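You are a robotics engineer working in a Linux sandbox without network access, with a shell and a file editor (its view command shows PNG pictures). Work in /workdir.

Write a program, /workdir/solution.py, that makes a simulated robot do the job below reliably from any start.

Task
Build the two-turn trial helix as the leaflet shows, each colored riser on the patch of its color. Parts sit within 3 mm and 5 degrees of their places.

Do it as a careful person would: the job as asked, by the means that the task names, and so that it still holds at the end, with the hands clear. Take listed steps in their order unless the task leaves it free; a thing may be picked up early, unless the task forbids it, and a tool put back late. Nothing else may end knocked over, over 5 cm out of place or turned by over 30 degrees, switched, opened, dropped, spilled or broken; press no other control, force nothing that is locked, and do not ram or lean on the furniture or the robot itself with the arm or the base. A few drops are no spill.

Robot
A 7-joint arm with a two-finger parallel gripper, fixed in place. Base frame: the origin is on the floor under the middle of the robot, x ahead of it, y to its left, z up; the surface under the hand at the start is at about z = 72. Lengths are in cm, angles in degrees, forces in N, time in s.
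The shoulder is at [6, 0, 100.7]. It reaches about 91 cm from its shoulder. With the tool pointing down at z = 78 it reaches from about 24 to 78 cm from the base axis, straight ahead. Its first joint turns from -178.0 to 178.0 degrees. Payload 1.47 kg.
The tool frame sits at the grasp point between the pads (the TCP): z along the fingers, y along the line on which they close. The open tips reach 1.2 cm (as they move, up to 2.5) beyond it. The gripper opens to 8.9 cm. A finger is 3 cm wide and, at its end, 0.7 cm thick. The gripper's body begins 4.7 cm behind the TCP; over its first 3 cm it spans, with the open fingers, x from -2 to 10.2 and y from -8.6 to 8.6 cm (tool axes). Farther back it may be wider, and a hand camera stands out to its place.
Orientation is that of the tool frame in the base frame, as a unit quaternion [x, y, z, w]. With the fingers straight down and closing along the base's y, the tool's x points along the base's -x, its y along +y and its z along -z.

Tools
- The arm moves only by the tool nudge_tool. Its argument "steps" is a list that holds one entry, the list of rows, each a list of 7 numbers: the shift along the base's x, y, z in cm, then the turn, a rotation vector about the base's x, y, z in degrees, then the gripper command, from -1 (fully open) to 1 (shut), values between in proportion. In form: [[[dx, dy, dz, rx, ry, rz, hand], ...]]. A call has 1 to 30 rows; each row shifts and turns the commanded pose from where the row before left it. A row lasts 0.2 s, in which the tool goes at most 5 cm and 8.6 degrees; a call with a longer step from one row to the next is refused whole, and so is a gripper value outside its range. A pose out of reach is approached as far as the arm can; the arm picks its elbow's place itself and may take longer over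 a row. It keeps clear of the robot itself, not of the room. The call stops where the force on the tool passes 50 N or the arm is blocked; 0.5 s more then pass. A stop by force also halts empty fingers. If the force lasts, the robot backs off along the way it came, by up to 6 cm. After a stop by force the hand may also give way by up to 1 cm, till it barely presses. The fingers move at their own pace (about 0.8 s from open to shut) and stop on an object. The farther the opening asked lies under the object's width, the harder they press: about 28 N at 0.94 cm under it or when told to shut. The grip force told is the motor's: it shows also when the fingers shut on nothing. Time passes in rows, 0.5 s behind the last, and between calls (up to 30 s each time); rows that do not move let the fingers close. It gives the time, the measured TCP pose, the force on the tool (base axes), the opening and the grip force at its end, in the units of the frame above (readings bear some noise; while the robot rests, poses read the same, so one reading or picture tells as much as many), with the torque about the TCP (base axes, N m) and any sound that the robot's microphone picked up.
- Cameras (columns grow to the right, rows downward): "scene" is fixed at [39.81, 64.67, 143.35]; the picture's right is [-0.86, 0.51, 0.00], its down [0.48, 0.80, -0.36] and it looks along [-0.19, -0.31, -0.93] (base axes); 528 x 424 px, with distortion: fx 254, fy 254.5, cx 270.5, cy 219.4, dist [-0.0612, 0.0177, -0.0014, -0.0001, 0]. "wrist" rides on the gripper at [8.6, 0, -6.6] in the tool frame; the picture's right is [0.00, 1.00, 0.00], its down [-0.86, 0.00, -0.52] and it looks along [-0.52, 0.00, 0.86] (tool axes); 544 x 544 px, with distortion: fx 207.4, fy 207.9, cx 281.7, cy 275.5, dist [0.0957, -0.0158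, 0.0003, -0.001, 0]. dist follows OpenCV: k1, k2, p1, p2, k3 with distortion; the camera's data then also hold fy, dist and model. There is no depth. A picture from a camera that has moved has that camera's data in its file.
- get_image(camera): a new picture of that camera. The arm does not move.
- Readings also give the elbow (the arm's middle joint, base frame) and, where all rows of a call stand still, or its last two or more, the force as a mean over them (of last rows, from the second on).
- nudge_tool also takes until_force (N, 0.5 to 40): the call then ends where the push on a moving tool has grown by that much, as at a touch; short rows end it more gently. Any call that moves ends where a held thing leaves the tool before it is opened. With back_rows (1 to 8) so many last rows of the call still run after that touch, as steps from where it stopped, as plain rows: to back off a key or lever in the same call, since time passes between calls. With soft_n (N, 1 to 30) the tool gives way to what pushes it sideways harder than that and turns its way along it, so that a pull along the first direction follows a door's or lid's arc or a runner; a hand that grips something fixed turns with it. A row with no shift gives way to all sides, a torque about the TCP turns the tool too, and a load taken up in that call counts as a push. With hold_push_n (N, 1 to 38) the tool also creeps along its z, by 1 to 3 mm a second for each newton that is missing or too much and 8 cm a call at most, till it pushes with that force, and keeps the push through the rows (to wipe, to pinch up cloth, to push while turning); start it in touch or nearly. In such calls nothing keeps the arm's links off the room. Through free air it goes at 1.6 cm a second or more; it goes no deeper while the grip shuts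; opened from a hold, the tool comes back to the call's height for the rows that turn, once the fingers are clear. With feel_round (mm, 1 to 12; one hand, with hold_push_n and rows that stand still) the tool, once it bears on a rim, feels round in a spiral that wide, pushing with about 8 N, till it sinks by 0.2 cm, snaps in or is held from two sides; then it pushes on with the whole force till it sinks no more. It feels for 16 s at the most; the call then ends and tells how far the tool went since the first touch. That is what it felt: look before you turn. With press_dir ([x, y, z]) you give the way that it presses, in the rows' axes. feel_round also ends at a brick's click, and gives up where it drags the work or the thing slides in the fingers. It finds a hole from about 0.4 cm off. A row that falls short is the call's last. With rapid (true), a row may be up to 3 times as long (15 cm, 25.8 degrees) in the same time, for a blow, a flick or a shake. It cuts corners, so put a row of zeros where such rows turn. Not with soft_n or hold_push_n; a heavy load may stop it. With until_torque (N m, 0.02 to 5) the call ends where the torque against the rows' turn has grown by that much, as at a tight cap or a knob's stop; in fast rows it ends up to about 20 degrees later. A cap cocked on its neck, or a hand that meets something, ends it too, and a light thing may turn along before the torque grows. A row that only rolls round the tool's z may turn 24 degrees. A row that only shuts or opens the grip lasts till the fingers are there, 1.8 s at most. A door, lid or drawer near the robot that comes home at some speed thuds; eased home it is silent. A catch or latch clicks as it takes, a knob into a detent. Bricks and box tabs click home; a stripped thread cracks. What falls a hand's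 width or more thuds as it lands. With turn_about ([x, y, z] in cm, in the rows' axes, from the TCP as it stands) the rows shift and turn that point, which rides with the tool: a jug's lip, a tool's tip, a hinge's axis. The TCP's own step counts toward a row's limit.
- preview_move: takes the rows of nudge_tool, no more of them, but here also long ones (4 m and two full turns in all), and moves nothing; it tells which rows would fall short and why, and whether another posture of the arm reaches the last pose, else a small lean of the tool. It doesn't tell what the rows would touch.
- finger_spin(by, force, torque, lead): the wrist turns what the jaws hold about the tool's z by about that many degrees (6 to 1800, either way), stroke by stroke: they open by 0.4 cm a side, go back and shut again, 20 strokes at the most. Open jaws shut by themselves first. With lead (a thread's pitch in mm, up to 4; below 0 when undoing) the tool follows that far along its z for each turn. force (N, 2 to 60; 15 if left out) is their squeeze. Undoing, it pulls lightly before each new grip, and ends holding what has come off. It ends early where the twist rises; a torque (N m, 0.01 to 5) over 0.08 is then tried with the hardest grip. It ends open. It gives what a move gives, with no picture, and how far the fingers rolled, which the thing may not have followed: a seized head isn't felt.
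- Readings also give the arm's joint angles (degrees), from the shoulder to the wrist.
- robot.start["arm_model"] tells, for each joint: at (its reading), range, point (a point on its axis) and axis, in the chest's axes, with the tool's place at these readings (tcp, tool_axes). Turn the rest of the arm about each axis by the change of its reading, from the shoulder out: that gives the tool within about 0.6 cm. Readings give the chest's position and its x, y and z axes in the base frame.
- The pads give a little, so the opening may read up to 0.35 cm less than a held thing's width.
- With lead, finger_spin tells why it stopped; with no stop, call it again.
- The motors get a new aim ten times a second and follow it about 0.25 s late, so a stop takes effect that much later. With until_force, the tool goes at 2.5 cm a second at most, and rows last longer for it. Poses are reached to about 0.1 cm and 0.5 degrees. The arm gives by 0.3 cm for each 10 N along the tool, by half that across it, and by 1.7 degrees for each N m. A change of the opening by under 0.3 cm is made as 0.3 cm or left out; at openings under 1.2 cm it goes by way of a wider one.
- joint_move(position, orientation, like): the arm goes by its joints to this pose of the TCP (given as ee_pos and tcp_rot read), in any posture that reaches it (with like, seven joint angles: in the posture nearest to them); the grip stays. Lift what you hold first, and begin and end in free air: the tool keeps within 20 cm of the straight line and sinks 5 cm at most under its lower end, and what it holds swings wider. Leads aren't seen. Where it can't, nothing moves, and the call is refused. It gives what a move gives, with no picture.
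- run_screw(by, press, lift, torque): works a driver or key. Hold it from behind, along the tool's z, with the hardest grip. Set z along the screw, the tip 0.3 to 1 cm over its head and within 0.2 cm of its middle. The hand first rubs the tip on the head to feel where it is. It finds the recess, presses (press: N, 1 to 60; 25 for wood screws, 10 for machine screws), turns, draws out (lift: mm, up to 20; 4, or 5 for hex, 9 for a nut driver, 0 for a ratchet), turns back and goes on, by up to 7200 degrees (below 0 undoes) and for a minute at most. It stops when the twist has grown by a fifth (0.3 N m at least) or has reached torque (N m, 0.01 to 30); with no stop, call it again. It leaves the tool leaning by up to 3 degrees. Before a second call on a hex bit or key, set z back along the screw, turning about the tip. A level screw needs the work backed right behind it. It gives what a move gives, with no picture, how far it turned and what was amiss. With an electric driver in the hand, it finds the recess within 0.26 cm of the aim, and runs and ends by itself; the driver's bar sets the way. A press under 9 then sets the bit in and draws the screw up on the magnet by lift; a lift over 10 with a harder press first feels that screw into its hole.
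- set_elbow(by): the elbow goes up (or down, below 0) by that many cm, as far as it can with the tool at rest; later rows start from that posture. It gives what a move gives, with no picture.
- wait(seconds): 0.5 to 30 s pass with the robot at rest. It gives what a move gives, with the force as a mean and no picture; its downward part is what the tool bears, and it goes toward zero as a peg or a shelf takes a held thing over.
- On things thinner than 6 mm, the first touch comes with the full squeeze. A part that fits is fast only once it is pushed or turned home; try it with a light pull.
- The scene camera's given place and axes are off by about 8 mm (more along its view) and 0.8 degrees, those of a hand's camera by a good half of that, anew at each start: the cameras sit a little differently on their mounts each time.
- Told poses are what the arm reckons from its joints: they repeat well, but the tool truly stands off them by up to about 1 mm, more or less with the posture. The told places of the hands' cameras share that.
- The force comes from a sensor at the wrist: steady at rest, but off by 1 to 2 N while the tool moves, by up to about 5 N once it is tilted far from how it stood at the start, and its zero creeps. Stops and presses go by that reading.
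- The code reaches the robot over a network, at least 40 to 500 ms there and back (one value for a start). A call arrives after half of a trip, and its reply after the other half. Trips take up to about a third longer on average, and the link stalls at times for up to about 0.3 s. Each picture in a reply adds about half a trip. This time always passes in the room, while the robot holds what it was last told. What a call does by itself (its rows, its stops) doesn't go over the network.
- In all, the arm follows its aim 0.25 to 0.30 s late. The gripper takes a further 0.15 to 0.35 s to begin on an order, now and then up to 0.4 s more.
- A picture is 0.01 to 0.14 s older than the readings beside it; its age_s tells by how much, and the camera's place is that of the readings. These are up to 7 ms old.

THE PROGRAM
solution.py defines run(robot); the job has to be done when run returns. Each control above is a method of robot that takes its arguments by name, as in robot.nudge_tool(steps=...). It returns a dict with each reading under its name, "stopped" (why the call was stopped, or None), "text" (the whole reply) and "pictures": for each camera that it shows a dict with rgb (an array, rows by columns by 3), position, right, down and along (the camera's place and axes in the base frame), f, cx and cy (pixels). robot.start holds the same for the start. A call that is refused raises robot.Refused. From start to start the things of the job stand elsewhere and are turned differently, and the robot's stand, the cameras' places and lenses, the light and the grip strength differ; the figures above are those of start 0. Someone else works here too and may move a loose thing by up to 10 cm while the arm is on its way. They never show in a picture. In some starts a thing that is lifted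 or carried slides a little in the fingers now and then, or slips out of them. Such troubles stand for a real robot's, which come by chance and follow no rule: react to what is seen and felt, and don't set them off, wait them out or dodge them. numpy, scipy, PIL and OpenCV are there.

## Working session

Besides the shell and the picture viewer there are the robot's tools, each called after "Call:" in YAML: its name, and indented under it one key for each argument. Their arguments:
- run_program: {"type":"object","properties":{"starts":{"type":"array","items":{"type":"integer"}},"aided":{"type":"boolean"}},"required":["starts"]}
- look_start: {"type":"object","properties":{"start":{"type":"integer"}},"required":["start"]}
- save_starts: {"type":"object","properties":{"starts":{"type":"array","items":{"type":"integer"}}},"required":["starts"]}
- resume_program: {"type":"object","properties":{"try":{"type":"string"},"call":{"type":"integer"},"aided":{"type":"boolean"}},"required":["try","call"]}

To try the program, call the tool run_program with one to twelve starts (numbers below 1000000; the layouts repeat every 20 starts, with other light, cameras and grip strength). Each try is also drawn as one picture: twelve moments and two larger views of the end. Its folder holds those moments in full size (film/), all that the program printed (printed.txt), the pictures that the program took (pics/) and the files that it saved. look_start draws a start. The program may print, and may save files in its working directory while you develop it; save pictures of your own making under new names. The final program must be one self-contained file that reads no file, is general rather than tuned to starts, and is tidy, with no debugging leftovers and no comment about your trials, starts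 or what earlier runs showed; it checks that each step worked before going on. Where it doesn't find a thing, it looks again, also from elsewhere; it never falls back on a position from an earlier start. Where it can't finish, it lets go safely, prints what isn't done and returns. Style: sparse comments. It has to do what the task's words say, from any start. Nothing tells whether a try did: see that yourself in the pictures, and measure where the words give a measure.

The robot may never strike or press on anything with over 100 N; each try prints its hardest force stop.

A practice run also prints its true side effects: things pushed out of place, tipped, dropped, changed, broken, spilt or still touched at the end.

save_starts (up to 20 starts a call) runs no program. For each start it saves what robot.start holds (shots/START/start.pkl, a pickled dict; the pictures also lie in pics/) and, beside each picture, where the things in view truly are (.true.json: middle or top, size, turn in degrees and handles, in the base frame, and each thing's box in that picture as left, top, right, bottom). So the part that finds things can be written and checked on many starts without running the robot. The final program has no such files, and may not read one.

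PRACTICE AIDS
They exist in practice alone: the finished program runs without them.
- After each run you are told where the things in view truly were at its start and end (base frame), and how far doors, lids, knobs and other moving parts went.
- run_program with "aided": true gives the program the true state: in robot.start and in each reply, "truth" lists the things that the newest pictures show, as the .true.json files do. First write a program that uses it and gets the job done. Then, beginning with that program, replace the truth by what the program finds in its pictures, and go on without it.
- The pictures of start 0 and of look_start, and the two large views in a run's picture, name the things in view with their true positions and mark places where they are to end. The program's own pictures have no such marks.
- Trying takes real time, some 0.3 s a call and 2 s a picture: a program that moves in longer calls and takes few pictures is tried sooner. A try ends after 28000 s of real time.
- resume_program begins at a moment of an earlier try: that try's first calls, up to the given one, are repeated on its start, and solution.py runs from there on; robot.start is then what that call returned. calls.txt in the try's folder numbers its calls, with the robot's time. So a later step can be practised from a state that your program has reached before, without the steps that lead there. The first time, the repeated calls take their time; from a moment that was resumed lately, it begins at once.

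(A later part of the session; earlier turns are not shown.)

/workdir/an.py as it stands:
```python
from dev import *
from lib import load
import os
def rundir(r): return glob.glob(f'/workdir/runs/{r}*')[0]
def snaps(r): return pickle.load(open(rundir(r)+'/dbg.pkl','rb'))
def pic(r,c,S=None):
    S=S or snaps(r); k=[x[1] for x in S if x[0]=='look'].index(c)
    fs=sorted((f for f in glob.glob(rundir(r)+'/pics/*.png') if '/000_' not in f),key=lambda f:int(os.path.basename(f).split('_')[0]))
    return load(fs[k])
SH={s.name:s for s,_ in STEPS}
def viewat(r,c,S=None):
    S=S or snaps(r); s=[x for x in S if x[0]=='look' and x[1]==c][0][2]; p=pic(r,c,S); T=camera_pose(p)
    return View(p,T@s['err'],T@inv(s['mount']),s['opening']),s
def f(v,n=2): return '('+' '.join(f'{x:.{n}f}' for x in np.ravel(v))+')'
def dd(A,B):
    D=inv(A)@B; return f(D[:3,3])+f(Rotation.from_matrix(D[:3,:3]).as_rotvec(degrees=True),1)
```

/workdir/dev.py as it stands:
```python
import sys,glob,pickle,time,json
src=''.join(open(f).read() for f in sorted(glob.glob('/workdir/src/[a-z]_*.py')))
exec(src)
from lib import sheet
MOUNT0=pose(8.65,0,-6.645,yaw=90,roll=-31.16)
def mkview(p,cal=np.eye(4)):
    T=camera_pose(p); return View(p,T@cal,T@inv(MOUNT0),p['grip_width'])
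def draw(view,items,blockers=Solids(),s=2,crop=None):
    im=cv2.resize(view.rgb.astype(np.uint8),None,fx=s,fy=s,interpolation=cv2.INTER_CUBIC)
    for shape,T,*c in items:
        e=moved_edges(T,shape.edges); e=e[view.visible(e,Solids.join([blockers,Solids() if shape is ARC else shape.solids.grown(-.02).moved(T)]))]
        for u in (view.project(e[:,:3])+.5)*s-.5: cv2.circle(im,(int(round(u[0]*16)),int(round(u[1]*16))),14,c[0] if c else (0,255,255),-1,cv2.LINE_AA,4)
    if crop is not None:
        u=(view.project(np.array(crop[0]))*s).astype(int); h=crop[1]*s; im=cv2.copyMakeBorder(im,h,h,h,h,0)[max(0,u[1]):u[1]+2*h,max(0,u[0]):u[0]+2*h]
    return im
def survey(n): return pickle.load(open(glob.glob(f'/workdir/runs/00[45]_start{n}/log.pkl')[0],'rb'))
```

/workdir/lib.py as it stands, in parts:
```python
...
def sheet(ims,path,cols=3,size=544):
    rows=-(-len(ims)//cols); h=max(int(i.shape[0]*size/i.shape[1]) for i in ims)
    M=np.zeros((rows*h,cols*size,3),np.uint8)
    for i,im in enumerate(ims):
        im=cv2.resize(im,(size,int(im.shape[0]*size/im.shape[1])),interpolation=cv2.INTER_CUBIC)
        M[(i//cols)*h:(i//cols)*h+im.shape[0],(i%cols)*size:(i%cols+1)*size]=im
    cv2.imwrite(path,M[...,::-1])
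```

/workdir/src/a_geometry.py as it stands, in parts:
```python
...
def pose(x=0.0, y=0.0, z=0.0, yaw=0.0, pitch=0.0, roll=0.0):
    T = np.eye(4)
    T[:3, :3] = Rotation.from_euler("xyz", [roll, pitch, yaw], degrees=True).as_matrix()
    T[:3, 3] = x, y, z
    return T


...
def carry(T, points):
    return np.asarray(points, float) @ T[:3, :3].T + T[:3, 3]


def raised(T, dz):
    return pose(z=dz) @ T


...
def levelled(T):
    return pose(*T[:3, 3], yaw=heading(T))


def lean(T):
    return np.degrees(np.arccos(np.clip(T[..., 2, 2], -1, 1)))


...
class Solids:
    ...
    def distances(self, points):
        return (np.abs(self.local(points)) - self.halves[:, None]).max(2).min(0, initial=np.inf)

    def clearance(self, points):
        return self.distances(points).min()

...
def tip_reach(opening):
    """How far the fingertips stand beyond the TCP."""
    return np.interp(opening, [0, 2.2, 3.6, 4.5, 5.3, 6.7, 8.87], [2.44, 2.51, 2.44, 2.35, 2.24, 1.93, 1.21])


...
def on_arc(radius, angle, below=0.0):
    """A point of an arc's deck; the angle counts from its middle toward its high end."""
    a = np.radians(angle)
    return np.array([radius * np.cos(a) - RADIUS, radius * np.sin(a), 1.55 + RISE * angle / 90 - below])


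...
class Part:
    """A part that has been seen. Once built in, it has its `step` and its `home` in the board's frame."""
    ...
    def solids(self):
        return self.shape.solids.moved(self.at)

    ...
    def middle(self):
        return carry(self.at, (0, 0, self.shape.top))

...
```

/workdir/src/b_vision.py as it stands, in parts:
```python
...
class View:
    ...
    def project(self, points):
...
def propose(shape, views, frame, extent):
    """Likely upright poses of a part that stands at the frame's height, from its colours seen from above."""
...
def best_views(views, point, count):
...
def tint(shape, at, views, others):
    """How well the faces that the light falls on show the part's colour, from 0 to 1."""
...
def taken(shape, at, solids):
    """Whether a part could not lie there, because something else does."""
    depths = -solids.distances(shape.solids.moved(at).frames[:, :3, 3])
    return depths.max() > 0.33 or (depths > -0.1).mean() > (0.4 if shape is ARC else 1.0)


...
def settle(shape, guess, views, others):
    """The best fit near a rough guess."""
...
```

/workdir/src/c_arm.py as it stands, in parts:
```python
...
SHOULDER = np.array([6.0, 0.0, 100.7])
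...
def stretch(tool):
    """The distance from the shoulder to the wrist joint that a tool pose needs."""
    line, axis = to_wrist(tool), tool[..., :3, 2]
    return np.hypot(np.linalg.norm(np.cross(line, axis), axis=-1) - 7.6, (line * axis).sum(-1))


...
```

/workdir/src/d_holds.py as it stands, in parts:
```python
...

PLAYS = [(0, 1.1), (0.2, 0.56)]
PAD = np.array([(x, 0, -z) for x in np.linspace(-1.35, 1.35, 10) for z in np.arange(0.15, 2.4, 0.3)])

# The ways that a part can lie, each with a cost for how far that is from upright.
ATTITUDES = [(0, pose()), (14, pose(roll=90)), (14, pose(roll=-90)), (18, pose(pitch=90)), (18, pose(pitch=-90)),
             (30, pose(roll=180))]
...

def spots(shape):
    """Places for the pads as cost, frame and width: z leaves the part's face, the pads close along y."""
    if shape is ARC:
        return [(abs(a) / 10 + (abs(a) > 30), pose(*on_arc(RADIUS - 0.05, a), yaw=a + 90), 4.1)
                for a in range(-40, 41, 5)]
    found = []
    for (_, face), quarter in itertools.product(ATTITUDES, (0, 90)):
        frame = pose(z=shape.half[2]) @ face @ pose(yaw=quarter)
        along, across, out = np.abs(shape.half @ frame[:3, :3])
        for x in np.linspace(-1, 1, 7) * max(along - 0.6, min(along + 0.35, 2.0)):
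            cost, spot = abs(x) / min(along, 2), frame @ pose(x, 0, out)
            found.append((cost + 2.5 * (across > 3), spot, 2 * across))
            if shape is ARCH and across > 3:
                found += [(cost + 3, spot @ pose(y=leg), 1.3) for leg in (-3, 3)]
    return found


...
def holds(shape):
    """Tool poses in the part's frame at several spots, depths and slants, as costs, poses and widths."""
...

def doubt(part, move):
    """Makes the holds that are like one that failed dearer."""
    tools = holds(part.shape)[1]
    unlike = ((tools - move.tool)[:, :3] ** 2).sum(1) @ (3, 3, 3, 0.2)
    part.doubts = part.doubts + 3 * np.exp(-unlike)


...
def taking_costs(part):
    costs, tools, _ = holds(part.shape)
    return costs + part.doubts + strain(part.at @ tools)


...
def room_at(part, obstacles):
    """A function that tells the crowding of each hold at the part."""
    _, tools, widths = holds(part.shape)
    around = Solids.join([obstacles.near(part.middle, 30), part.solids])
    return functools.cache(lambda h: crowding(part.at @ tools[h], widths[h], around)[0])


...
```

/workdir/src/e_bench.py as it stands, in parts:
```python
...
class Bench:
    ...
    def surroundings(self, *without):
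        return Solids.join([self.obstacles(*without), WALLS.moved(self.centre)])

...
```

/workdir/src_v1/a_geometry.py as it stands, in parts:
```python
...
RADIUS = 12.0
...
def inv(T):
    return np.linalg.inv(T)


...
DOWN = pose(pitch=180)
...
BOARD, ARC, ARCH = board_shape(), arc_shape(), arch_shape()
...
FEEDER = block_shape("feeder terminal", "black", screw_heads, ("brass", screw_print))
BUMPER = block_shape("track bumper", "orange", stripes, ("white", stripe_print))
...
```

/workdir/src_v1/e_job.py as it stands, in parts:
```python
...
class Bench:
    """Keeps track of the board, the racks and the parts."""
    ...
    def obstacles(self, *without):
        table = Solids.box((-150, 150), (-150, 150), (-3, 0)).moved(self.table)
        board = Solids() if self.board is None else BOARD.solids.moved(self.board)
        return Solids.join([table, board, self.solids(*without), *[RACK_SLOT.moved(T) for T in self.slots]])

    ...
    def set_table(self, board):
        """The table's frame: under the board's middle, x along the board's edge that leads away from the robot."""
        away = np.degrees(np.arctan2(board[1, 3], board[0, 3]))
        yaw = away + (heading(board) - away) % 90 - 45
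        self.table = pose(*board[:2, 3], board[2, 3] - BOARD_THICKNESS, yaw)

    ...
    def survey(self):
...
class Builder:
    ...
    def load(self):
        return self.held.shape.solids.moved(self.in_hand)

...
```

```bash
                part.at, part.step, part.home = raised(levelled(part.at), -off[2, 3]), number, home @ turn
        return part.step == number

    def review(self, views, parts):
        """Forgets those of the parts that the views don't show in their places, and gives them."""
        gone = []
        for part in parts:
            near, others = best_views(views, part.middle, 3), self.solids(part)
            distance = min((np.linalg.norm(part.middle - view.camera[:3, 3]) for view in near), default=99)
            if distance < 28:
                found = track(part.shape, part.at, near, others, (0.15, 0.15, 0.05, 0.7, 0.7, 1.5), 8)
                score = found.score * tint(part.shape, found.at, near, others)
                if found.count > 0.3 * len(near) * len(part.shape.edges):
                    if score < GONE:
                        gone.append(part)
                    elif score > 0.7 and distance < 21 and part.step is None:
                        part.at = found.at
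        self.parts = [p for p in self.parts if p not in gone]
        return gone

    def search(self, point):
        """Looks around a point for the missing parts, and for those that they may have knocked out of place."""
        x, y, _ = carry(inv(self.table), point)
        views = [self.look_down(min(x + dx, 18), np.clip(y + dy, -45, 45), tilt=np.clip(16 - 2 * dx, 0, 32))
                 for dx, dy in ((0, 0), (-8, -6), (2, -10), (10, 0), (2, 10), (-8, 6))]
        if np.hypot(x, y) < 26:
            self.align(views, self.board[:3, 3])
        self.recognise(views, self.table @ pose(x, y))
        gone = self.review(views, self.parts)
        if gone:
            self.recognise(views, self.table @ pose(x, y))
        for part in gone:
            if part.step in self.open_steps() and self.missing(part.shape):
                self.parts.append(part)
        return gone

    def hunt(self, point):
        """Searches around a point and then farther and farther from it, until nothing is missing."""
        places = carry(self.centre, [(x, y, 0) for x in (-16, 4) for y in range(-44, 45, 22)])
        for place in [point, *sorted(places, key=lambda place: np.linalg.norm(place - point))]:
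            if self.missing():
                self.search(place)

    def rests(self, part):
        """Free places for a part: for each attitude its cost, its pose on a level frame, frames and their costs."""
        shape, cell, centre = part.shape, 0.5, self.centre
        helix = [s.solids.moved(self.board @ home) for s, home in STEPS]
        solids = Solids.join([self.obstacles(part), *helix])
        xs, ys = np.meshgrid(np.arange(-23, 14, cell), np.arange(-52, 52, cell), indexing="ij")
        points = carry(centre, np.stack([xs, ys, 0 * xs], -1))
        points[..., 2] = heights = np.array([solids.tops(row) for row in points], np.float32)

        def price(at):
            out, way = (np.linalg.norm((at - other)[..., :2], axis=-1) for other in (SHOULDER, part.middle))
            return np.maximum(0, np.abs(out - 46) - 10) * 0.3 + way / 40 + 10 * ((way < 7) & (lean(part.at) < 45))

        prices = price(points) + sum(weight * (maximum_filter(heights, int(2 * span / cell)) - heights)
                                     for span, weight in ((4.5, 0.6), (8, 0.25), (12, 0.1)))
        rests = []
        for penalty, turn in ATTITUDES[:1] if shape is ARC else ATTITUDES:
            attitude, places, costs = shape.grounded(turn), [], []
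            for yaw in range(0, 360, 30):
                outline = np.zeros((49, 49), np.uint8)
                outline[tuple(np.round(carry(pose(yaw=yaw) @ attitude, shape.skin)[:, :2].T / cell + 24).astype(int))] = 1
                outline = cv2.dilate(outline, np.ones((5, 5)))
                flat = cv2.dilate(heights, outline, borderValue=999) - cv2.erode(heights, outline) < 0.05
                for _ in range(4):
                    if flat.any():
                        k = np.unravel_index(np.where(flat, prices, np.inf).argmin(), flat.shape)
                        places.append(pose(*points[k], heading(centre) + yaw))
                        costs.append(prices[k])
                        flat &= np.linalg.norm(points - points[k], axis=2) > 9
            for slot in self.slots if shape is ARC else ():
                if Part(ARC, slot).under(self.solids(part).widened(0.8)) == 0:
                    places.append(slot @ inv(attitude))
                    costs.append(price(slot[:3, 3]))
            if places:
                rests.append((penalty, attitude, np.array(places), np.array(costs)))
        return rests
E
rm src/e_job.py; cat > src/f_job.py <<'E'


# ---------------------------------------------------------------- building

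MOST_TRIES = 14


class Builder:
    def __init__(self, robot):
        self.robot, self.arm = robot, Arm(robot)
        self.bench = Bench(self.arm)
        self.held = self.width = self.in_hand = self.origin = self.lost_at = None
        self.board_lost = False

    def prepare(self):
        pictures = self.robot.start["pictures"]
        views = [View(pictures["scene"], camera_pose(pictures["scene"])), self.arm.view_of(pictures["wrist"])]
        self.bench.find_board(views)
        self.bench.survey()
        if self.bench.missing():
            self.bench.survey()

    def ranked(self, number):
        """The loose parts that suit a step, best first; arcs are shared out so that far ones stay reachable."""
        bench = self.bench
        shape, home = STEPS[number]
        parts = bench.loose(shape)
        moves = [direct_move(p, bench.board @ home, bench.surroundings(p)) for p in parts]
        costs = np.array([move.cost if move else 40.0 for move in moves])
        later = [bench.board @ place for s, place in STEPS[number + 1:] if s is ARC]
        if shape is ARC and parts:
            table = [costs] + [[min(moving_costs(p, goal).min(), 30) for p in parts] for goal in later]
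            costs[linear_sum_assignment(np.array(table[:len(parts)]))[1][0]] -= 50
        costs += [200 * (p.under(bench.solids(p)) > 0.03) - 100 * p.strayed for p in parts]
        return [parts[i] for i in np.argsort(costs)]

    def plan(self, part, goal):
        """The next move of a part on its way to a goal, or out of the way if it has none."""
        bench = self.bench
        around = bench.surroundings(part)
        direct = None if goal is None else direct_move(part, goal, around)
        if direct and (lean(part.at) < 40 or direct.cost < 8):
            return direct
        return stopover(part, bench.rests(part), around) or direct

    def choices(self, number):
        """What might be moved next for a step, as parts with their goals, best first."""
        bench = self.bench
        shape, home = STEPS[number]
        goal, suited = bench.board @ home, self.ranked(number)
        if not suited:
            self.lost_at = goal[:3, 3]
            raise Setback(f"no loose {shape.name} is known")

        def nearest(place):
            skin = carry(place.at, shape.skin)
            distances = {p: p.solids.clearance(skin) - 5 * place.under(p.solids) for p in bench.loose()}
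            return sorted((p for p in distances if p is not place and distances[p] < 7), key=distances.get)

        def with_goals(parts):
            return [(p, goal if p.shape is shape else None) for p in parts]

        seat = Part(shape, goal)
        intruders = [p for p in nearest(seat) if seat.under(p.solids.widened(0.3)) > 0]
        if not direct_move(seat, goal, bench.surroundings(*[p for p in suited if p in intruders])):
            intruders = nearest(seat)
        covers = [p for p in nearest(suited[0]) if suited[0].under(p.solids) > 0.03]
        return with_goals([*intruders, *covers, *suited, *[q for p in suited for q in nearest(p)]])

    def inspect(self, part, tool):
        """Measures a part from two places over a pose of the tool, and checks what lies around it."""
        bench = self.bench
        views = [bench.look_from(raised(tool @ pose(x=-5), 7)), bench.look_from(raised(tool, 6))]
        found = settle(part.shape, part.at, views, bench.solids(part))
        if found.score < FOUND or taken(part.shape, found.at, bench.obstacles(part)):
            bench.parts.remove(part)
            gone = [part]
        else:
            part.at = found.at
            gone = bench.review(views, [p for p in bench.loose() if p is not part and gap(p.at, part.at) < 24])
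        if gone:
            self.lost_at = gone[0].middle
            raise Setback(f"the {gone[0].shape.name} is no longer in its place")

    def pick(self, part, move):
        arm, tool = self.arm, part.at @ move.tool
        arm.asked = opening = crowding(tool, move.width, self.bench.surroundings())[1]
        if not close(arm.at, raised(tool, 6), 2.5, 10):
            arm.travel(within_reach(backed(tool, 5)), self.bench.obstacles())
        arm.move(within_reach(backed(tool, 5)))
        arm.move(backed(tool, 3))
        if not arm.feel(tool, 0.3, 4):
            if gap(arm.at, tool) > 0.55:
                raise Setback(f"the fingers met something at the {part.shape.name}")
            arm.move(backed(arm.at, 0.15))
        arm.grip(max(0.0, move.width - 1.3))
        if abs(arm.opening + 0.1 - move.width) > 0.45:
            arm.grip(opening)
            raise Setback(f"the fingers missed the {part.shape.name}")
        self.held, self.width, self.in_hand = part, move.width, inv(arm.at) @ part.at
        self.origin, arm.gripped = arm.at, arm.opening
        arm.move(raised(arm.at, 2.5) if lean(part.at) < 5 else backed(arm.at, 2.5))

    @property
    def load(self):
        return self.held.shape.solids.moved(self.in_hand)

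    def see_held(self):
        """A picture in which the held part is measured anew."""
        part, view = self.held, self.arm.look()
        found = track_in_hand(part.shape, view.tool @ self.in_hand, view)
        if found.score < GONE:
            raise Setback(f"the {part.shape.name} is not in the fingers as it should be")
        part.at, self.in_hand = found.at, inv(view.tool) @ found.at
        return view

    def seat_of(self, shape, home, views):
        """Where a part's holes meet the pins that are to take them, as these truly stand."""
        bench = self.bench
        holes = carry(home, shape.holes)
        pins = carry(bench.board, holes)
        stands = [p for p in bench.built() if p.shape is ARCH or p.shape in RISERS]
        for hole, pin in zip(holes, pins):
            if hole[2] > 0.1:
                stand = min(stands, key=lambda p: np.linalg.norm(carry(p.home, (0, 0, p.shape.top)) - hole))
                found = track(stand.shape, stand.at, views, bench.solids(stand), (0.04, 0.04, 0.01, 0.1, 0.1, 0.5))
                at = found.at if found.score > FOUND else stand.at
                pin[:2] = carry(at @ inv(stand.home), hole)[:2]
        seat = bench.board @ home
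        if len(pins) == 2:
            (ax, ay), (bx, by) = np.diff(carry(seat, shape.holes), axis=0)[0, :2], np.diff(pins, axis=0)[0, :2]
            seat = seat @ pose(yaw=np.degrees(np.arctan2(ax * by - ay * bx, ax * bx + ay * by)))
        return pose(*(pins - carry(seat, shape.holes)).mean(0)) @ seat

    def hover(self, home, height, planned):
        """Brings the held part to a height over its pins and looks until it is in line; gives its seat."""
        arm, bench, part = self.arm, self.bench, self.held
        for _ in range(5):
            view = self.see_held()
            if not bench.align([view], (bench.board @ home)[:3, 3]):
                self.board_lost = True
                raise Setback("the baseboard is not where it was")
            seat = self.seat_of(part.shape, home, [view])
            tool = seat @ inv(self.in_hand)
            if not close(inv(self.in_hand), planned, 0.4, 6):
                if crowding(tool, self.width, bench.surroundings(part))[0] + strain(tool) == np.inf:
                    raise Setback(f"the {part.shape.name} has slid too far in the fingers")
            off = carry(raised(seat, height), part.shape.holes) - carry(part.at, part.shape.holes)
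            if np.abs(off[:, :2]).max() < 0.25 and np.abs(off[:, 2]).max() < 0.3 and lean(part.at) < 3:
                return seat
            level = raised(tool, height + max(0.0, -off[:, 2].max()))
            arm.glide(straight(arm.at, level) + straight(level, raised(tool, height)))
        raise Setback(f"the {part.shape.name} could not be brought in line")

    def insert(self, home, planned):
        arm, bench, part = self.arm, self.bench, self.held
        pin = part.shape.pin
        arm.travel(raised(bench.board @ home, pin + 2.5) @ inv(self.in_hand), bench.obstacles(part), self.load)
        for _ in range(3):
            seat = self.hover(home, pin + 0.45, planned)
            tool = seat @ inv(self.in_hand)
            arm.move(raised(tool, pin + 0.3))
            arm.feel(raised(tool, -0.2), 0.1, 5)
            if arm.at[2, 3] - tool[2, 3] > 0.25:
                arm.feel_round()
            self.see_held()
            if carry(inv(seat) @ part.at, part.shape.holes)[:, 2].sum() - part.shape.holes[:, 2].sum() < 0.45:
                return seat
            arm.move(raised(arm.at, tool[2, 3] + pin + 0.7 - arm.at[2, 3]))
        raise Setback(f"the {part.shape.name} does not go onto its pins")

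    def release(self):
        arm = self.arm
        arm.grip(crowding(arm.at, self.width, self.bench.surroundings(self.held))[1])
        self.held.at = arm.at @ self.in_hand
        self.held = None
        arm.move(within_reach(backed(arm.at, 6)))

    def set_down(self, tool):
        arm = self.arm
        arm.travel(within_reach(raised(tool, 3)), self.bench.obstacles(self.held), self.load)
        arm.feel(raised(tool, -0.5), 0.2, 4)
        self.release()

    def confirm(self, part, number, seat):
        """Checks in a picture that the part sits in its place, and counts it as built."""
        bench = self.bench
        self.arm.grip(FULL_OPENING)
        view = self.arm.look()
        part.at, before = seat, bench.board
        bench.align([view], seat[:3, 3])
        part.at = bench.board @ inv(before) @ seat
        found = track(part.shape, part.at, [view], bench.solids(part), (0.05, 0.05, 0.05, 0.5, 0.5, 1))
        if found.score < 0.75:
            found = best(found, track(part.shape, part.at, [view], bench.solids(part), (0.2, 0.2, 0.2, 1, 1, 2), 12))
        part.at, part.strayed = found.at, True
        if found.score < FOUND or not bench.adopt(part, number):
            raise Setback(f"the {part.shape.name} does not sit in its place")

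    def advance(self, number):
        """Makes one move for a step: the part onto its pins, or a part to a place where it is of more use."""
        bench = self.bench
        for part, goal in self.choices(number):
            move = self.plan(part, goal)
            if move:
                break
        else:
            self.lost_at = part.middle
            bench.parts.remove(part)
            raise Setback(f"there is no way to hold the {part.shape.name}")
        try:
            for _ in range(2):
                seen_from = part.at @ move.tool
                self.inspect(part, seen_from)
                if bench.adopt(part, number):
                    return
                again = self.plan(part, goal)
                if again is None:
                    raise Setback(f"there is no way to hold the {part.shape.name}")
                move = again
                if close(part.at @ move.tool, seen_from, 3.5, 25):
                    break
            self.pick(part, move)
            if move.rest is None:
                seat = self.insert(inv(bench.board) @ move.target, move.tool)
                self.release()
                self.confirm(part, number, seat)
            else:
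                self.set_down(move.target @ inv(self.in_hand))
                part.at, part.strayed, part.doubts = move.rest, goal is not None, 0.0
        except Setback:
            doubt(part, move)
            raise

    def recover(self):
        """After a setback: frees the hand, and looks for what is no longer where it was."""
        arm, bench = self.arm, self.bench
        if self.held and not arm.gripped:
            self.lost_at = carry(arm.at, self.in_hand[:3, 3])
            bench.parts.remove(self.held)
            self.held = None
        arm.follow(straight(arm.at, within_reach(backed(arm.at, 4))))
        if self.held:
            self.set_down(self.origin)
        if self.board_lost:
            bench.relocate()
            self.board_lost = False
        if self.lost_at is not None:
            bench.hunt(self.lost_at)
            self.lost_at = None

    def work(self):
        """Works through the leaflet, then looks the helix over; gives up where a step fails too often."""
        bench, tries, upset = self.bench, collections.Counter(), False
        while True:
            number = min(bench.open_steps(), default=None)
            tries[number] += 1
            if tries[number] > MOST_TRIES:
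                return
            try:
                if upset:
                    self.recover()
                    upset, number = False, min(bench.open_steps(), default=None)
                if number is not None:
                    self.advance(number)
                elif not bench.search(bench.board[:3, 3]) or not bench.open_steps():
                    return
            except (Setback, self.robot.Refused) as setback:
                print(f"Trying again: {setback}.")
                upset = True

    def finish(self):
        """Sets down what the hand still holds and lifts the hand clear."""
        arm = self.arm
        with contextlib.suppress(Setback, self.robot.Refused):
            if arm.gripped:
                arm.feel(raised(arm.at, self.bench.table[2, 3] + 2 - arm.at[2, 3]), 0.4, 4)
                self.release()
        with contextlib.suppress(Setback, self.robot.Refused):
            arm.move(within_reach(raised(arm.at, max(0.0, TABLE_Z + 25 - arm.at[2, 3]))))


def run(robot):
    builder = Builder(robot)
    try:
        builder.prepare()
        builder.work()
    except (Setback, robot.Refused) as setback:
        print(f"Stopped: {setback}.")
    builder.finish()
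    undone = [f"{STEPS[n][0].name} (part {n + 1})" for n in builder.bench.open_steps()]
    print(f"Not built in: {', '.join(undone)}." if undone else "The helix is built.")
E
sed -i 's/^import contextlib/import collections\nimport contextlib/' src/a_geometry.py
cat > t_plan.py <<'E'
from an import *
cals=pickle.load(open('cals.pkl','rb'))
for n in map(int,sys.argv[1:]):
    b=Bench(None); cal,B=cals[n]; b.board=levelled(B); b.set_table(b.board); t0=time.time()
    if os.path.exists(f'v/det{n}.pkl'):
        P,b.slots=pickle.load(open(f'v/det{n}.pkl','rb')); b.parts=[Part(SH[a],T) for a,T in P]
    else:
        it=iter([mkview(p,cal) for p in survey(n)]); b.look_down=lambda *a:next(it); b.survey()
        pickle.dump(([(p.shape.name,p.at) for p in b.parts],b.slots),open(f'v/det{n}.pkl','wb'))
    t1=time.time()
    J=Builder.__new__(Builder); J.bench=b; txt=[]
    miss=[s.name for s in SHAPES if b.missing(s)]
    for k,(shape,home) in enumerate(STEPS):
        if not b.loose(shape): txt.append('--'); continue
        for _ in range(3):
            for p,goal in J.choices(k):
                m=J.plan(p,goal)
                if m: break
            if not m: txt.append('XXX'); break
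            txt.append(p.shape.name[:2]+'%.1f'%m.cost+('P' if m.rest is not None else ''))
            if m.rest is None: p.at=m.target; assert b.adopt(p,k); break
            p.at,p.strayed=m.rest,goal is not None
    print(n,miss,len(b.slots),round(t1-t0),round(time.time()-t1),' '.join(txt),flush=True)
E
export OMP_NUM_THREADS=1 OPENBLAS_NUM_THREADS=1
timeout 550 python3 t_plan.py 0 3 > p0.txt 2>&1 & timeout 550 python3 t_plan.py 9 16 > p1.txt 2>&1; wait; cat p0.txt p1.txt
```

```text
0 [] 8 11 40 re0.7 ye0.7 gr0.4 bl0.1 ro1.9 ro2.1 ro2.1 fe2.6 ar0.1 ro0.1 ar0.1 ar0.1 ar0.1 ro2.1 ro0.1 ro3.7 ar0.3 ro0.1 tr1.5
3 [] 8 11 49 re0.7 ye0.7 gr0.4 bl0.1 ro2.1 ro0.1 ro2.3 fe3.5P fe1.5 ar0.1 ro0.1 ar0.1 ar0.1 ar0.3 ro2.3 ro2.9 ro2.7 ar0.3 ro4.9 tr4.1
9 [] 8 12 57 re0.8 ye0.8 gr0.3 bl0.2 ro1.8 ro4.2 ro3.3 fe1.5 ar0.1 ro3.2 ar0.1 ar0.1 ar0.3 ro0.1 ro8.0 ro12.5 ar0.3 ro13.5 tr2.1
16 [] 8 10 37 re0.7 ye0.7 gr0.7 bl0.1 ro2.6 ro0.1 ro2.5 fe1.5 ar0.1 ro2.2 ar0.1 ar0.1 ar0.1 ro6.0 ro4.7 ro9.7 ar0.3 XXX tr1.5
```

```bash
cd /workdir && cat > t_a.py <<'E'
from an import *
cals=pickle.load(open('cals.pkl','rb'))
for n in (16,9):
    b=Bench(None); cal,B=cals[n]; b.board=levelled(B); b.set_table(b.board)
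    P,b.slots=pickle.load(open(f'v/det{n}.pkl','rb')); A=[Part(SH[a],T) for a,T in P if a=='roadbed arc']
    c,tools,w=holds(ARC)
    keys=[(a,fl,sl,ti,d) for a in range(-40,41,5) for fl in (0,180) for sl in (0,-7,7,-14,14) for ti in range(-48,49,8) for d in (1.2,.9,.6)]
    for p in sorted(A,key=lambda p:-np.linalg.norm((p.middle-SHOULDER)[:2]))[:3]:
        b.parts=[p]; t=taking_costs(p); room=room_at(p,b.surroundings(p)); idx=[h for h in np.argsort(t) if np.isfinite(t[h])]
        ok=[(round(t[h]+room(h),1),keys[h],round(float(stretch(raised(p.at@tools[h],4))),1)) for h in idx if np.isfinite(room(h))]
        print(n,f(carry(inv(b.table),p.middle),1),'dist %.1f'%np.linalg.norm((p.middle-SHOULDER)[:2]),len(idx),len(ok),sorted(ok)[:4])
        if not ok: print([keys[h] for h in idx[:12]])
E
python3 t_a.py
```

```text
16 (15.8 -30.4 2.7) dist 81.6 644 11 [(np.float64(7.3), (15, 0, 0, 48, 0.9), 62.7), (np.float64(7.6), (15, 0, 7, 32, 0.6), 62.7), (np.float64(7.6), (15, 180, -7, -32, 0.6), 62.7), (np.float64(9.0), (15, 0, 0, 48, 1.2), 62.8)]
16 (17.8 29.7 2.7) dist 79.6 730 0 []
[(-30, 180, 0, 24, 1.2), (-30, 0, 0, -24, 1.2), (-25, 180, 0, 32, 1.2), (-25, 0, 0, -32, 1.2), (-30, 180, 0, 24, 0.9), (-20, 180, -7, 24, 1.2), (-20, 0, 7, -24, 1.2), (-25, 180, 0, 24, 1.2), (-30, 0, 0, -24, 0.9), (-30, 180, -7, 16, 1.2), (-25, 0, 0, -24, 1.2), (-25, 180, 0, 32, 0.9)]
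16 (9.7 -30.4 2.7) dist 76.1 1522 197 [(np.float64(2.4), (10, 0, 0, 24, 1.2), 61.9), (np.float64(2.4), (10, 180, 0, -24, 1.2), 61.9), (np.float64(2.8), (5, 0, 0, 24, 1.2), 63.2), (np.float64(2.8), (10, 0, 0, 24, 0.9), 61.9)]
9 (19.0 -32.4 2.7) dist 82.4 558 2 [(np.float64(9.2), (15, 0, 7, 40, 0.6), 62.5), (np.float64(9.2), (15, 180, -7, -40, 0.6), 62.5)]
9 (22.9 28.5 2.8) dist 78.8 828 8 [(np.float64(8.8), (-40, 180, 0, 8, 0.6), 63.6), (np.float64(8.9), (-40, 0, 0, -8, 0.6), 63.6), (np.float64(9.4), (-35, 180, 0, 16, 0.6), 62.0), (np.float64(9.5), (-35, 0, 0, -16, 0.6), 62.0)]
9 (12.9 -32.0 2.7) dist 76.9 1324 141 [(np.float64(2.9), (15, 0, 0, 24, 1.2), 61.7), (np.float64(2.9), (15, 180, 0, -24, 1.2), 61.7), (np.float64(3.1), (10, 0, 0, 24, 1.2), 63.0), (np.float64(3.2), (10, 180, 0, -24, 1.2), 63.0)]
```

```bash
cd /workdir && python3 - <<'E'
p='src/d_holds.py'; s=open(p).read()
a=s.index("def spots(shape):"); b=s.index("def doubt(part, move):")
s=s[:a]+'''def tipped(flip, slant, tilt, depth):
    """The fingertips' pose in a frame on a part's face, in which z leaves the face and the pads close along y."""
    beyond = depth - 0.25 + 2.05 * np.sin(np.radians(abs(slant)))
    return pose(z=-0.25, yaw=flip) @ DOWN @ pose(roll=slant) @ pose(pitch=tilt) @ pose(z=beyond)


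def arc_holds():
    """Holds across an arc's deck, down to a pinch with the pads' corners over a rail."""
    for flip, tilt in itertools.product((0, 180), TILTS):
        corner = 0.25 + (0.6 - 1.5 * np.sin(np.radians(abs(tilt)))) / np.cos(np.radians(tilt))
        for shallow, depth in [(0, 1.2), (0.4, 0.9), (1.8, 0.6)] + [(2.2, corner)] * (abs(tilt) > 10):
            pad = carry(tipped(flip, 0, tilt, depth), PAD)
            centred = pose(x=-pad[np.abs(pad[:, 2] + 0.25) < 0.3, 0].mean())
            for slant in (0, -7, 7, -14, 14):
                tips = centred @ tipped(flip, slant, tilt, depth)
                for angle in range(-40, 41, 5):
                    spot = pose(*on_arc(RADIUS - 0.05, angle), yaw=angle + 90)
                    yield shallow + abs(slant) / 7 + abs(angle) / 10, spot @ tips, 4.1


def block_holds(shape):
    """Holds from all six sides of a riser, an arch or a block, where both pads bear well."""
    depths = [(0, 1.05), (0.4, 0.8), (1.5, 0.55)] if shape.size < 3 else [(0, 1.8), (0.3, 1.3), (0.6, 0.9)]
    ways = [(shallow, tipped(flip, 0, tilt, depth)) for flip in (0, 180) for tilt in TILTS for shallow, depth in depths]
    pads = np.array([carry(tips, PAD) for _, tips in ways]).reshape(-1, 3)
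    for (_, face), quarter in itertools.product(ATTITUDES, (0, 90)):
        frame = pose(z=shape.half[2]) @ face @ pose(yaw=quarter)
        along, across, out = np.abs(shape.half @ frame[:3, :3])
        spans = [(2.5 * (across > 3), 0, 2 * across)] + [(3, -3, 1.3), (3, 3, 1.3)] * (shape is ARCH and across > 3)
        for x in np.linspace(-1, 1, 7) * max(along - 0.6, min(along + 0.35, 2.0)):
            for cost, y, width in spans:
                spot = frame @ pose(x, y, out)
                bearing = [shape.solids.distances(carry(spot, pads + (0, side * (width / 2 - 0.2), 0))) < 0
                           for side in (-1, 1)]
                for (shallow, tips), area in zip(ways, 0.09 * np.reshape(bearing, (2, len(ways), -1)).sum(2).min(0)):
                    if area > 0.5:
                        yield cost + shallow + abs(x) / min(along, 2) + 2 * max(0, 1.2 - area), spot @ tips, width


@functools.cache
def holds(shape):
    """All holds of a shape as costs, tool poses in its frame and widths; the plainer ones cost less."""
    costs, tips, widths = zip(*(arc_holds() if shape is ARC else block_holds(shape)))
    tools = np.array(tips)
    tools[:, :3, 3] -= tip_reach(widths)[:, None] * tools[:, :3, 2]
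    return np.array(costs), tools, widths


'''+s[b:]
s=s.replace("PLAYS = [(0, 1.1), (0.2, 0.56)]\n","PLAYS = [(0, 1.1), (0.2, 0.56)]\nTILTS = range(-48, 49, 8)\n")
s=s.replace("* (shape is ARCH and across > 3)","* bool(shape is ARCH and across > 3)")
open(p,'w').write(s)
E
export OMP_NUM_THREADS=1 OPENBLAS_NUM_THREADS=1
timeout 570 python3 t_plan.py 9 0 1 2 3 4 5 6 7 8 > p0.txt 2>&1 & timeout 570 python3 t_plan.py 16 10 11 12 13 14 15 17 18 19 > p1.txt 2>&1; wait; cat p0.txt p1.txt
```

```text
9 [] 8 0 64 re0.8 ye0.8 gr0.3 bl0.2 ro1.8 ro4.2 ro3.3 fe1.5 ar0.1 ro3.2 ar0.1 ar0.1 ar0.3 ro0.1 ro8.0 ro9.9 ar0.3 ro10.1 tr2.1
0 [] 8 0 35 re0.7 ye0.7 gr0.4 bl0.1 ro1.9 ro2.1 ro2.1 fe2.6 ar0.1 ro0.1 ar0.1 ar0.1 ar0.1 ro2.1 ro0.1 ro3.7 ar0.3 ro0.1 tr1.5
1 [] 8 15 38 re0.7 ye0.7 gr0.4 bl0.1 ro2.0 ro2.1 ro2.2 fe1.7 ar0.1 ro2.2 ar0.1 ar0.1 ar1.6 ro3.0 ro0.1 ro2.6 ar0.3 ro0.1 tr1.8
2 [] 8 15 49 re0.7 ye0.7 gr0.3 bl0.1 ro1.7 ro3.7 ro1.8 fe1.9 ar0.1 ro1.9 ar0.1 ar0.2 ar0.3 ro0.2 ro2.3 ro2.6 ar3.6 ro0.1 tr1.5
3 [] 8 0 51 re0.7 ye0.7 gr0.4 bl0.1 ro2.1 ro0.1 ro2.3 fe3.5P fe1.5 ar0.1 ro0.1 ar0.1 ar0.1 ar0.3 ro2.3 ro2.9 ro2.7 ar0.3 ro5.0 tr4.1
4 [] 8 11 38 re0.6 ye0.7 gr0.3 bl0.1 ro2.1 ro2.2 ro2.1 fe2.6 ar0.1 ro2.1 ar0.1 ar0.1 ar0.1 ro2.1 ro0.2 ro3.6 ar0.3 ro4.0 tr1.5
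5 [] 8 12 44 re0.7 ye0.7 gr0.4 bl0.1 ro2.6 ro1.5 ro2.6 fe1.5 ar0.1 ro2.0 ar0.1 ar0.1 ar0.3 ro0.2 ro2.4 ro2.7 ar0.1 ro0.2 tr1.5
6 [] 8 12 43 re0.6 ye0.7 gr0.3 bl0.1 ro1.6 ro2.0 ro2.0 fe1.6 ar0.1 ro0.1 ar0.1 ar0.1 ar0.1 ro3.3 ro3.8 ro2.1 ar0.1 ro0.1 tr3.1
7 ['track bumper'] 8 29 42 re0.8 ye0.7 gr0.4 bl0.1 ro2.0 ro2.1 ro3.4 fe1.7 ar0.2 ro4.3 ar0.2 ar0.1 ar0.3 ro2.3 ro0.2 ro2.3 ar1.4 ro2.6 --
8 [] 8 11 41 re0.7 ye0.6 gr0.4 bl0.1 ro2.3 ro2.7 ro2.0 fe2.4 ar0.1 ro0.2 ar0.1 ar0.1 ar0.1 ro2.1 ro2.0 ro2.4 ar0.1 ro0.2 tr1.5
16 [] 8 0 49 re0.7 ye0.7 gr0.7 bl0.1 ro2.6 ro0.1 ro2.5 fe1.5 ar0.1 ro2.2 ar0.1 ar0.1 ar0.1 ro6.0 ro4.7 ro9.4 ar0.3 ro13.2P ro0.1 tr1.5
10 [] 8 13 42 re0.6 ye0.7 gr0.3 bl0.1 ro1.9 ro2.5 ro2.2 fe2.1 ar0.1 ro2.4 ar0.1 ar0.1 ar0.1 ro2.2 ro0.1 ro5.2 ar0.3 ro5.3 tr1.7
11 [] 8 11 45 re0.7 ye0.7 gr0.4 bl0.1 ro3.5 ro1.9 ro2.1 fe1.5 ar0.1 ro0.2 ar0.1 ar0.1 ar0.1 ro2.2 ro3.3 ro0.2 ar0.3 ro4.2 tr3.3
12 [] 8 13 36 re0.6 ye0.8 gr0.3 bl0.1 ro1.7 ro1.7 ro2.1 fe2.1 ar0.1 ro2.3 ar0.1 ar0.1 ar0.1 ro2.4 ro0.1 ro2.8 ar0.2 ro2.6 tr1.5
13 [] 7 12 39 re0.7 ye0.7 gr0.4 bl0.1 ro2.0 ro2.0 ro0.2 fe1.6 ar0.1 ro2.0 ar0.1 ar0.1 ar2.2 ro3.2 ro1.8 ro0.1 ar0.1 ro5.3 tr1.6
14 [] 8 17 67 re0.7 ye0.6 gr0.4 bl1.6 ro1.8 ro3.9 ro2.4 fe3.0 ar0.1 ro0.2 ar0.1 ar0.1 ar0.1 ro3.0 ro2.7 ro2.3 ar0.3 ro0.2 tr3.1
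15 [] 8 11 38 re0.7 ye0.7 gr0.3 bl0.0 ro3.6 ro1.9 ro2.0 fe1.5 ar0.1 ro1.9 ar0.1 ar0.6 ar0.1 ro0.2 ro2.0 ro2.1 ar1.1 ro0.1 tr1.5
17 [] 8 21 43 re1.5 ye0.7 gr0.4 bl0.1 ro1.9 ro2.0 ro2.1 fe3.9 ar0.1 ro3.3 ar0.1 ar0.1 ar0.1 ro4.7 ro2.2 ro0.2 ar0.2 ro3.4 tr2.5
18 [] 8 17 54 re1.2 ye0.7 gr0.3 bl0.1 ro1.8 ro1.9 ro0.2 fe1.8 ar0.1 ro2.2 ar0.1 ar0.1 ar0.3 ro3.1 ro2.7 ro3.4 ar0.3 ro0.2 tr2.1
```

```bash
cd /workdir && cat > t_a.py <<'E'
from an import *
cals=pickle.load(open('cals.pkl','rb')); n=7
b=Bench(None); cal,B=cals[n]; b.board=levelled(B); b.set_table(b.board)
P,b.slots=pickle.load(open(f'v/det{n}.pkl','rb')); b.parts=[Part(SH[a],T) for a,T in P]
V=[mkview(p,cal) for p in survey(n)]
for g in itertools.islice(propose(BUMPER,V,b.table@pose(-2,0,.4),(28,58)),4):
    near=best_views(V,carry(g,(0,0,1.6)),4); fo=settle(BUMPER,g,near,b.solids()); print(f((inv(b.table)@g)[:3,3]),f((inv(b.table)@fo.at)[:3,3]),fo.score,fo.count,taken(BUMPER,fo.at,b.obstacles()),b.solids().clearance(Part(BUMPER,g).middle[None]))
for a,T in P: print(a,f((inv(b.table)@T)[:3,3],1),round(lean(T)))
E
python3 t_a.py; cat t_sweep.py mkdrops.py
```

```text
(-12.00 23.60 0.40) (-12.24 23.60 0.68) 0.38251143874778015 369 False 2.715003108292431
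(22.80 0.50 0.40) (23.01 1.47 0.58) 0.019402375545284938 404 True 8.769298848133651
(24.00 15.20 0.40) (22.10 16.72 1.01) 0.02010262240159732 211 True 11.457403062301214
(22.50 2.60 0.40) (23.50 3.65 0.69) 0.01703450468143373 396 True 8.48096630752811
roadbed arc (10.3 -28.8 1.2) 1
roadbed arc (16.4 -28.6 1.2) 1
roadbed arc (1.6 32.6 1.2) 1
roadbed arc (7.7 32.8 1.2) 1
roadbed arc (13.8 33.0 1.1) 1
roadbed arc (4.2 -29.1 1.2) 1
roadbed arc (-1.8 -29.2 1.2) 2
roadbed arc (-4.4 32.4 1.2) 3
red riser (-0.0 11.5 0.8) 1
yellow riser (-11.6 0.0 0.8) 2
green riser (12.0 0.0 0.9) 0
blue riser (0.0 -11.5 0.8) 1
arch riser (-12.0 -21.0 0.5) 1
arch riser (-11.4 -38.9 0.6) 1
arch riser (-14.5 -29.1 0.6) 1
arch riser (-6.9 47.9 0.3) 4
arch riser (-17.2 43.7 0.3) 5
feeder terminal (-15.4 33.9 0.5) 4
from an import *
D=pickle.load(open('drops.pkl','rb')); os.makedirs('v/sw',exist_ok=True)
for k in map(int,sys.argv[1:]):
    d=D[k]; S=snaps(d['run']); VS=[viewat(d['run'],c,S) for c in d['calls']]; V=[v for v,_ in VS]; s=VS[0][1]
    b=Bench(None); b.board,b.table,b.slots=s['board'],s['table'],s['slots']
    b.parts=[Part(SH[n],at) for n,at,home,h in s['parts'] if not (abs(at[2,3]-73.5)<1e-6)]
    shape=SH[d['name']]; x,y,_=carry(inv(b.table),d['at'][:3,3]); t0=time.time()
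    G=sweep(shape,V,b.obstacles().near(d['at'][:3,3],30),b.table@pose(x,y,0),13); t1=time.time()
    o=best_attitude(shape,G,V,b.solids().near(d['at'][:3,3],25))
    rank=[i for i,g in enumerate(G) if any(close(g@t@shape.centre,o.at@shape.centre,1.5,30) for t in shape.turns)]
    print(k,d['name'][:6],'%.2f/%d'%(o.score,o.count),'rank',rank[:1],'off %.1f'%np.linalg.norm((o.at-d['at'])[:2,3]),'z %.1f'%(o.at@shape.centre)[2,3],'up',f(o.at[2,:3]),'%.0fs %.0fs'%(t1-t0,time.time()-t1),flush=True)
    im=draw(V[0],[(shape,o.at,(255,0,255))],s=2,crop=(carry(o.at@shape.centre,(0,0,0)),int(shape.size*9+25))); im=cv2.resize(im,(240,240),interpolation=cv2.INTER_AREA); cv2.putText(im,f"{k} {o.score:.2f}",(3,18),0,.6,(0,255,255),2); cv2.imwrite(f'v/sw/{k:02d}.png',im[...,::-1])
    d['found']=o.at; pickle.dump(o.at,open(f'v/sw/{k:02d}.pkl','wb'))
from an import *
D=[]
for r in sys.argv[1:]:
    S=snaps(r)
    for i,x in enumerate(S):
        if x[0]=='drop':
            L=[y for y in S[i:] if y[0]=='look'][:6]
            if len(L)==6: D.append(dict(run=r,name=x[2],at=x[3],calls=[y[1] for y in L]))
pickle.dump(D,open('drops.pkl','wb')); print(len(D))
ims=[]
for k,d in enumerate(D):
    v,s=viewat(d['run'],d['calls'][0]); p=d['at'][:3,3].copy(); p[2]=74.5
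    im=draw(v,[],s=1,crop=(p,120)); cv2.putText(im,f"{k} {d['name'][:6]} {d['at'][2,3]-73:.0f}",(3,18),0,.6,(0,255,255),2); ims.append(im)
sheet(ims,'v/drops.png',7,240)
```

```bash
cd /workdir && cat > t_a.py <<'E'
from an import *
cals=pickle.load(open('cals.pkl','rb')); ims=[]
for n in range(20):
  b=Bench(None); cal,B=cals[n]; b.board=levelled(B); b.set_table(b.board)
  P,b.slots=pickle.load(open(f'v/det{n}.pkl','rb')) if os.path.exists(f'v/det{n}.pkl') else ([],[]); b.parts=[Part(SH[a],T) for a,T in P if a[:2] not in('tr','fe')]
  V=[mkview(p,cal) for p in survey(n)]; o=[]
  for S in (BUMPER,FEEDER):
   for g in itertools.islice(propose(S,V,b.table@pose(-2,0,.4),(28,58)),1):
    near=best_views(V,carry(g,(0,0,1.6)),4); fo=settle(S,g,near,b.solids()); t=tint(S,fo.at,near,b.solids()); o.append('%.2f t%.2f'%(fo.score,t))
    if n==7 and S is BUMPER: ims=[draw(v,[(S,fo.at)],s=5,crop=(fo.at[:3,3],35)) for v in near]; v=near[0]; c,r=v.project(carry(fo.at,(.45,.5,1.6))).astype(int); print(v.rgb[r,c])
  print(n,o)
sheet(ims,'v/a.png',4,350)
E
python3 t_a.py
```

```text
0 ['0.73 t0.84', '0.75 t1.00']
1 ['0.60 t0.81', '0.73 t1.00']
2 ['0.76 t0.92', '0.83 t1.00']
3 ['0.84 t1.00', '0.86 t1.00']
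4 ['0.81 t1.00', '0.82 t1.00']
5 ['0.75 t1.00', '0.76 t1.00']
6 ['0.81 t1.00', '0.79 t1.00']
[248. 132.  62.]
7 ['0.38 t0.61', '0.68 t1.00']
8 ['0.73 t0.83', '0.84 t1.00']
9 ['0.76 t1.00', '0.74 t1.00']
10 ['0.60 t0.81', '0.73 t1.00']
11 ['0.88 t1.00', '0.81 t1.00']
12 ['0.71 t0.92', '0.79 t1.00']
13 ['0.80 t1.00', '0.83 t1.00']
14 ['0.01 t0.03', '0.83 t1.00']
15 ['0.82 t1.00', '0.85 t1.00']
16 ['0.83 t0.99', '0.85 t1.00']
17 ['0.03 t0.13', '0.70 t1.00']
18 ['0.01 t0.07', '0.73 t1.00']
19 ['0.66 t1.00', '0.91 t1.00']
```

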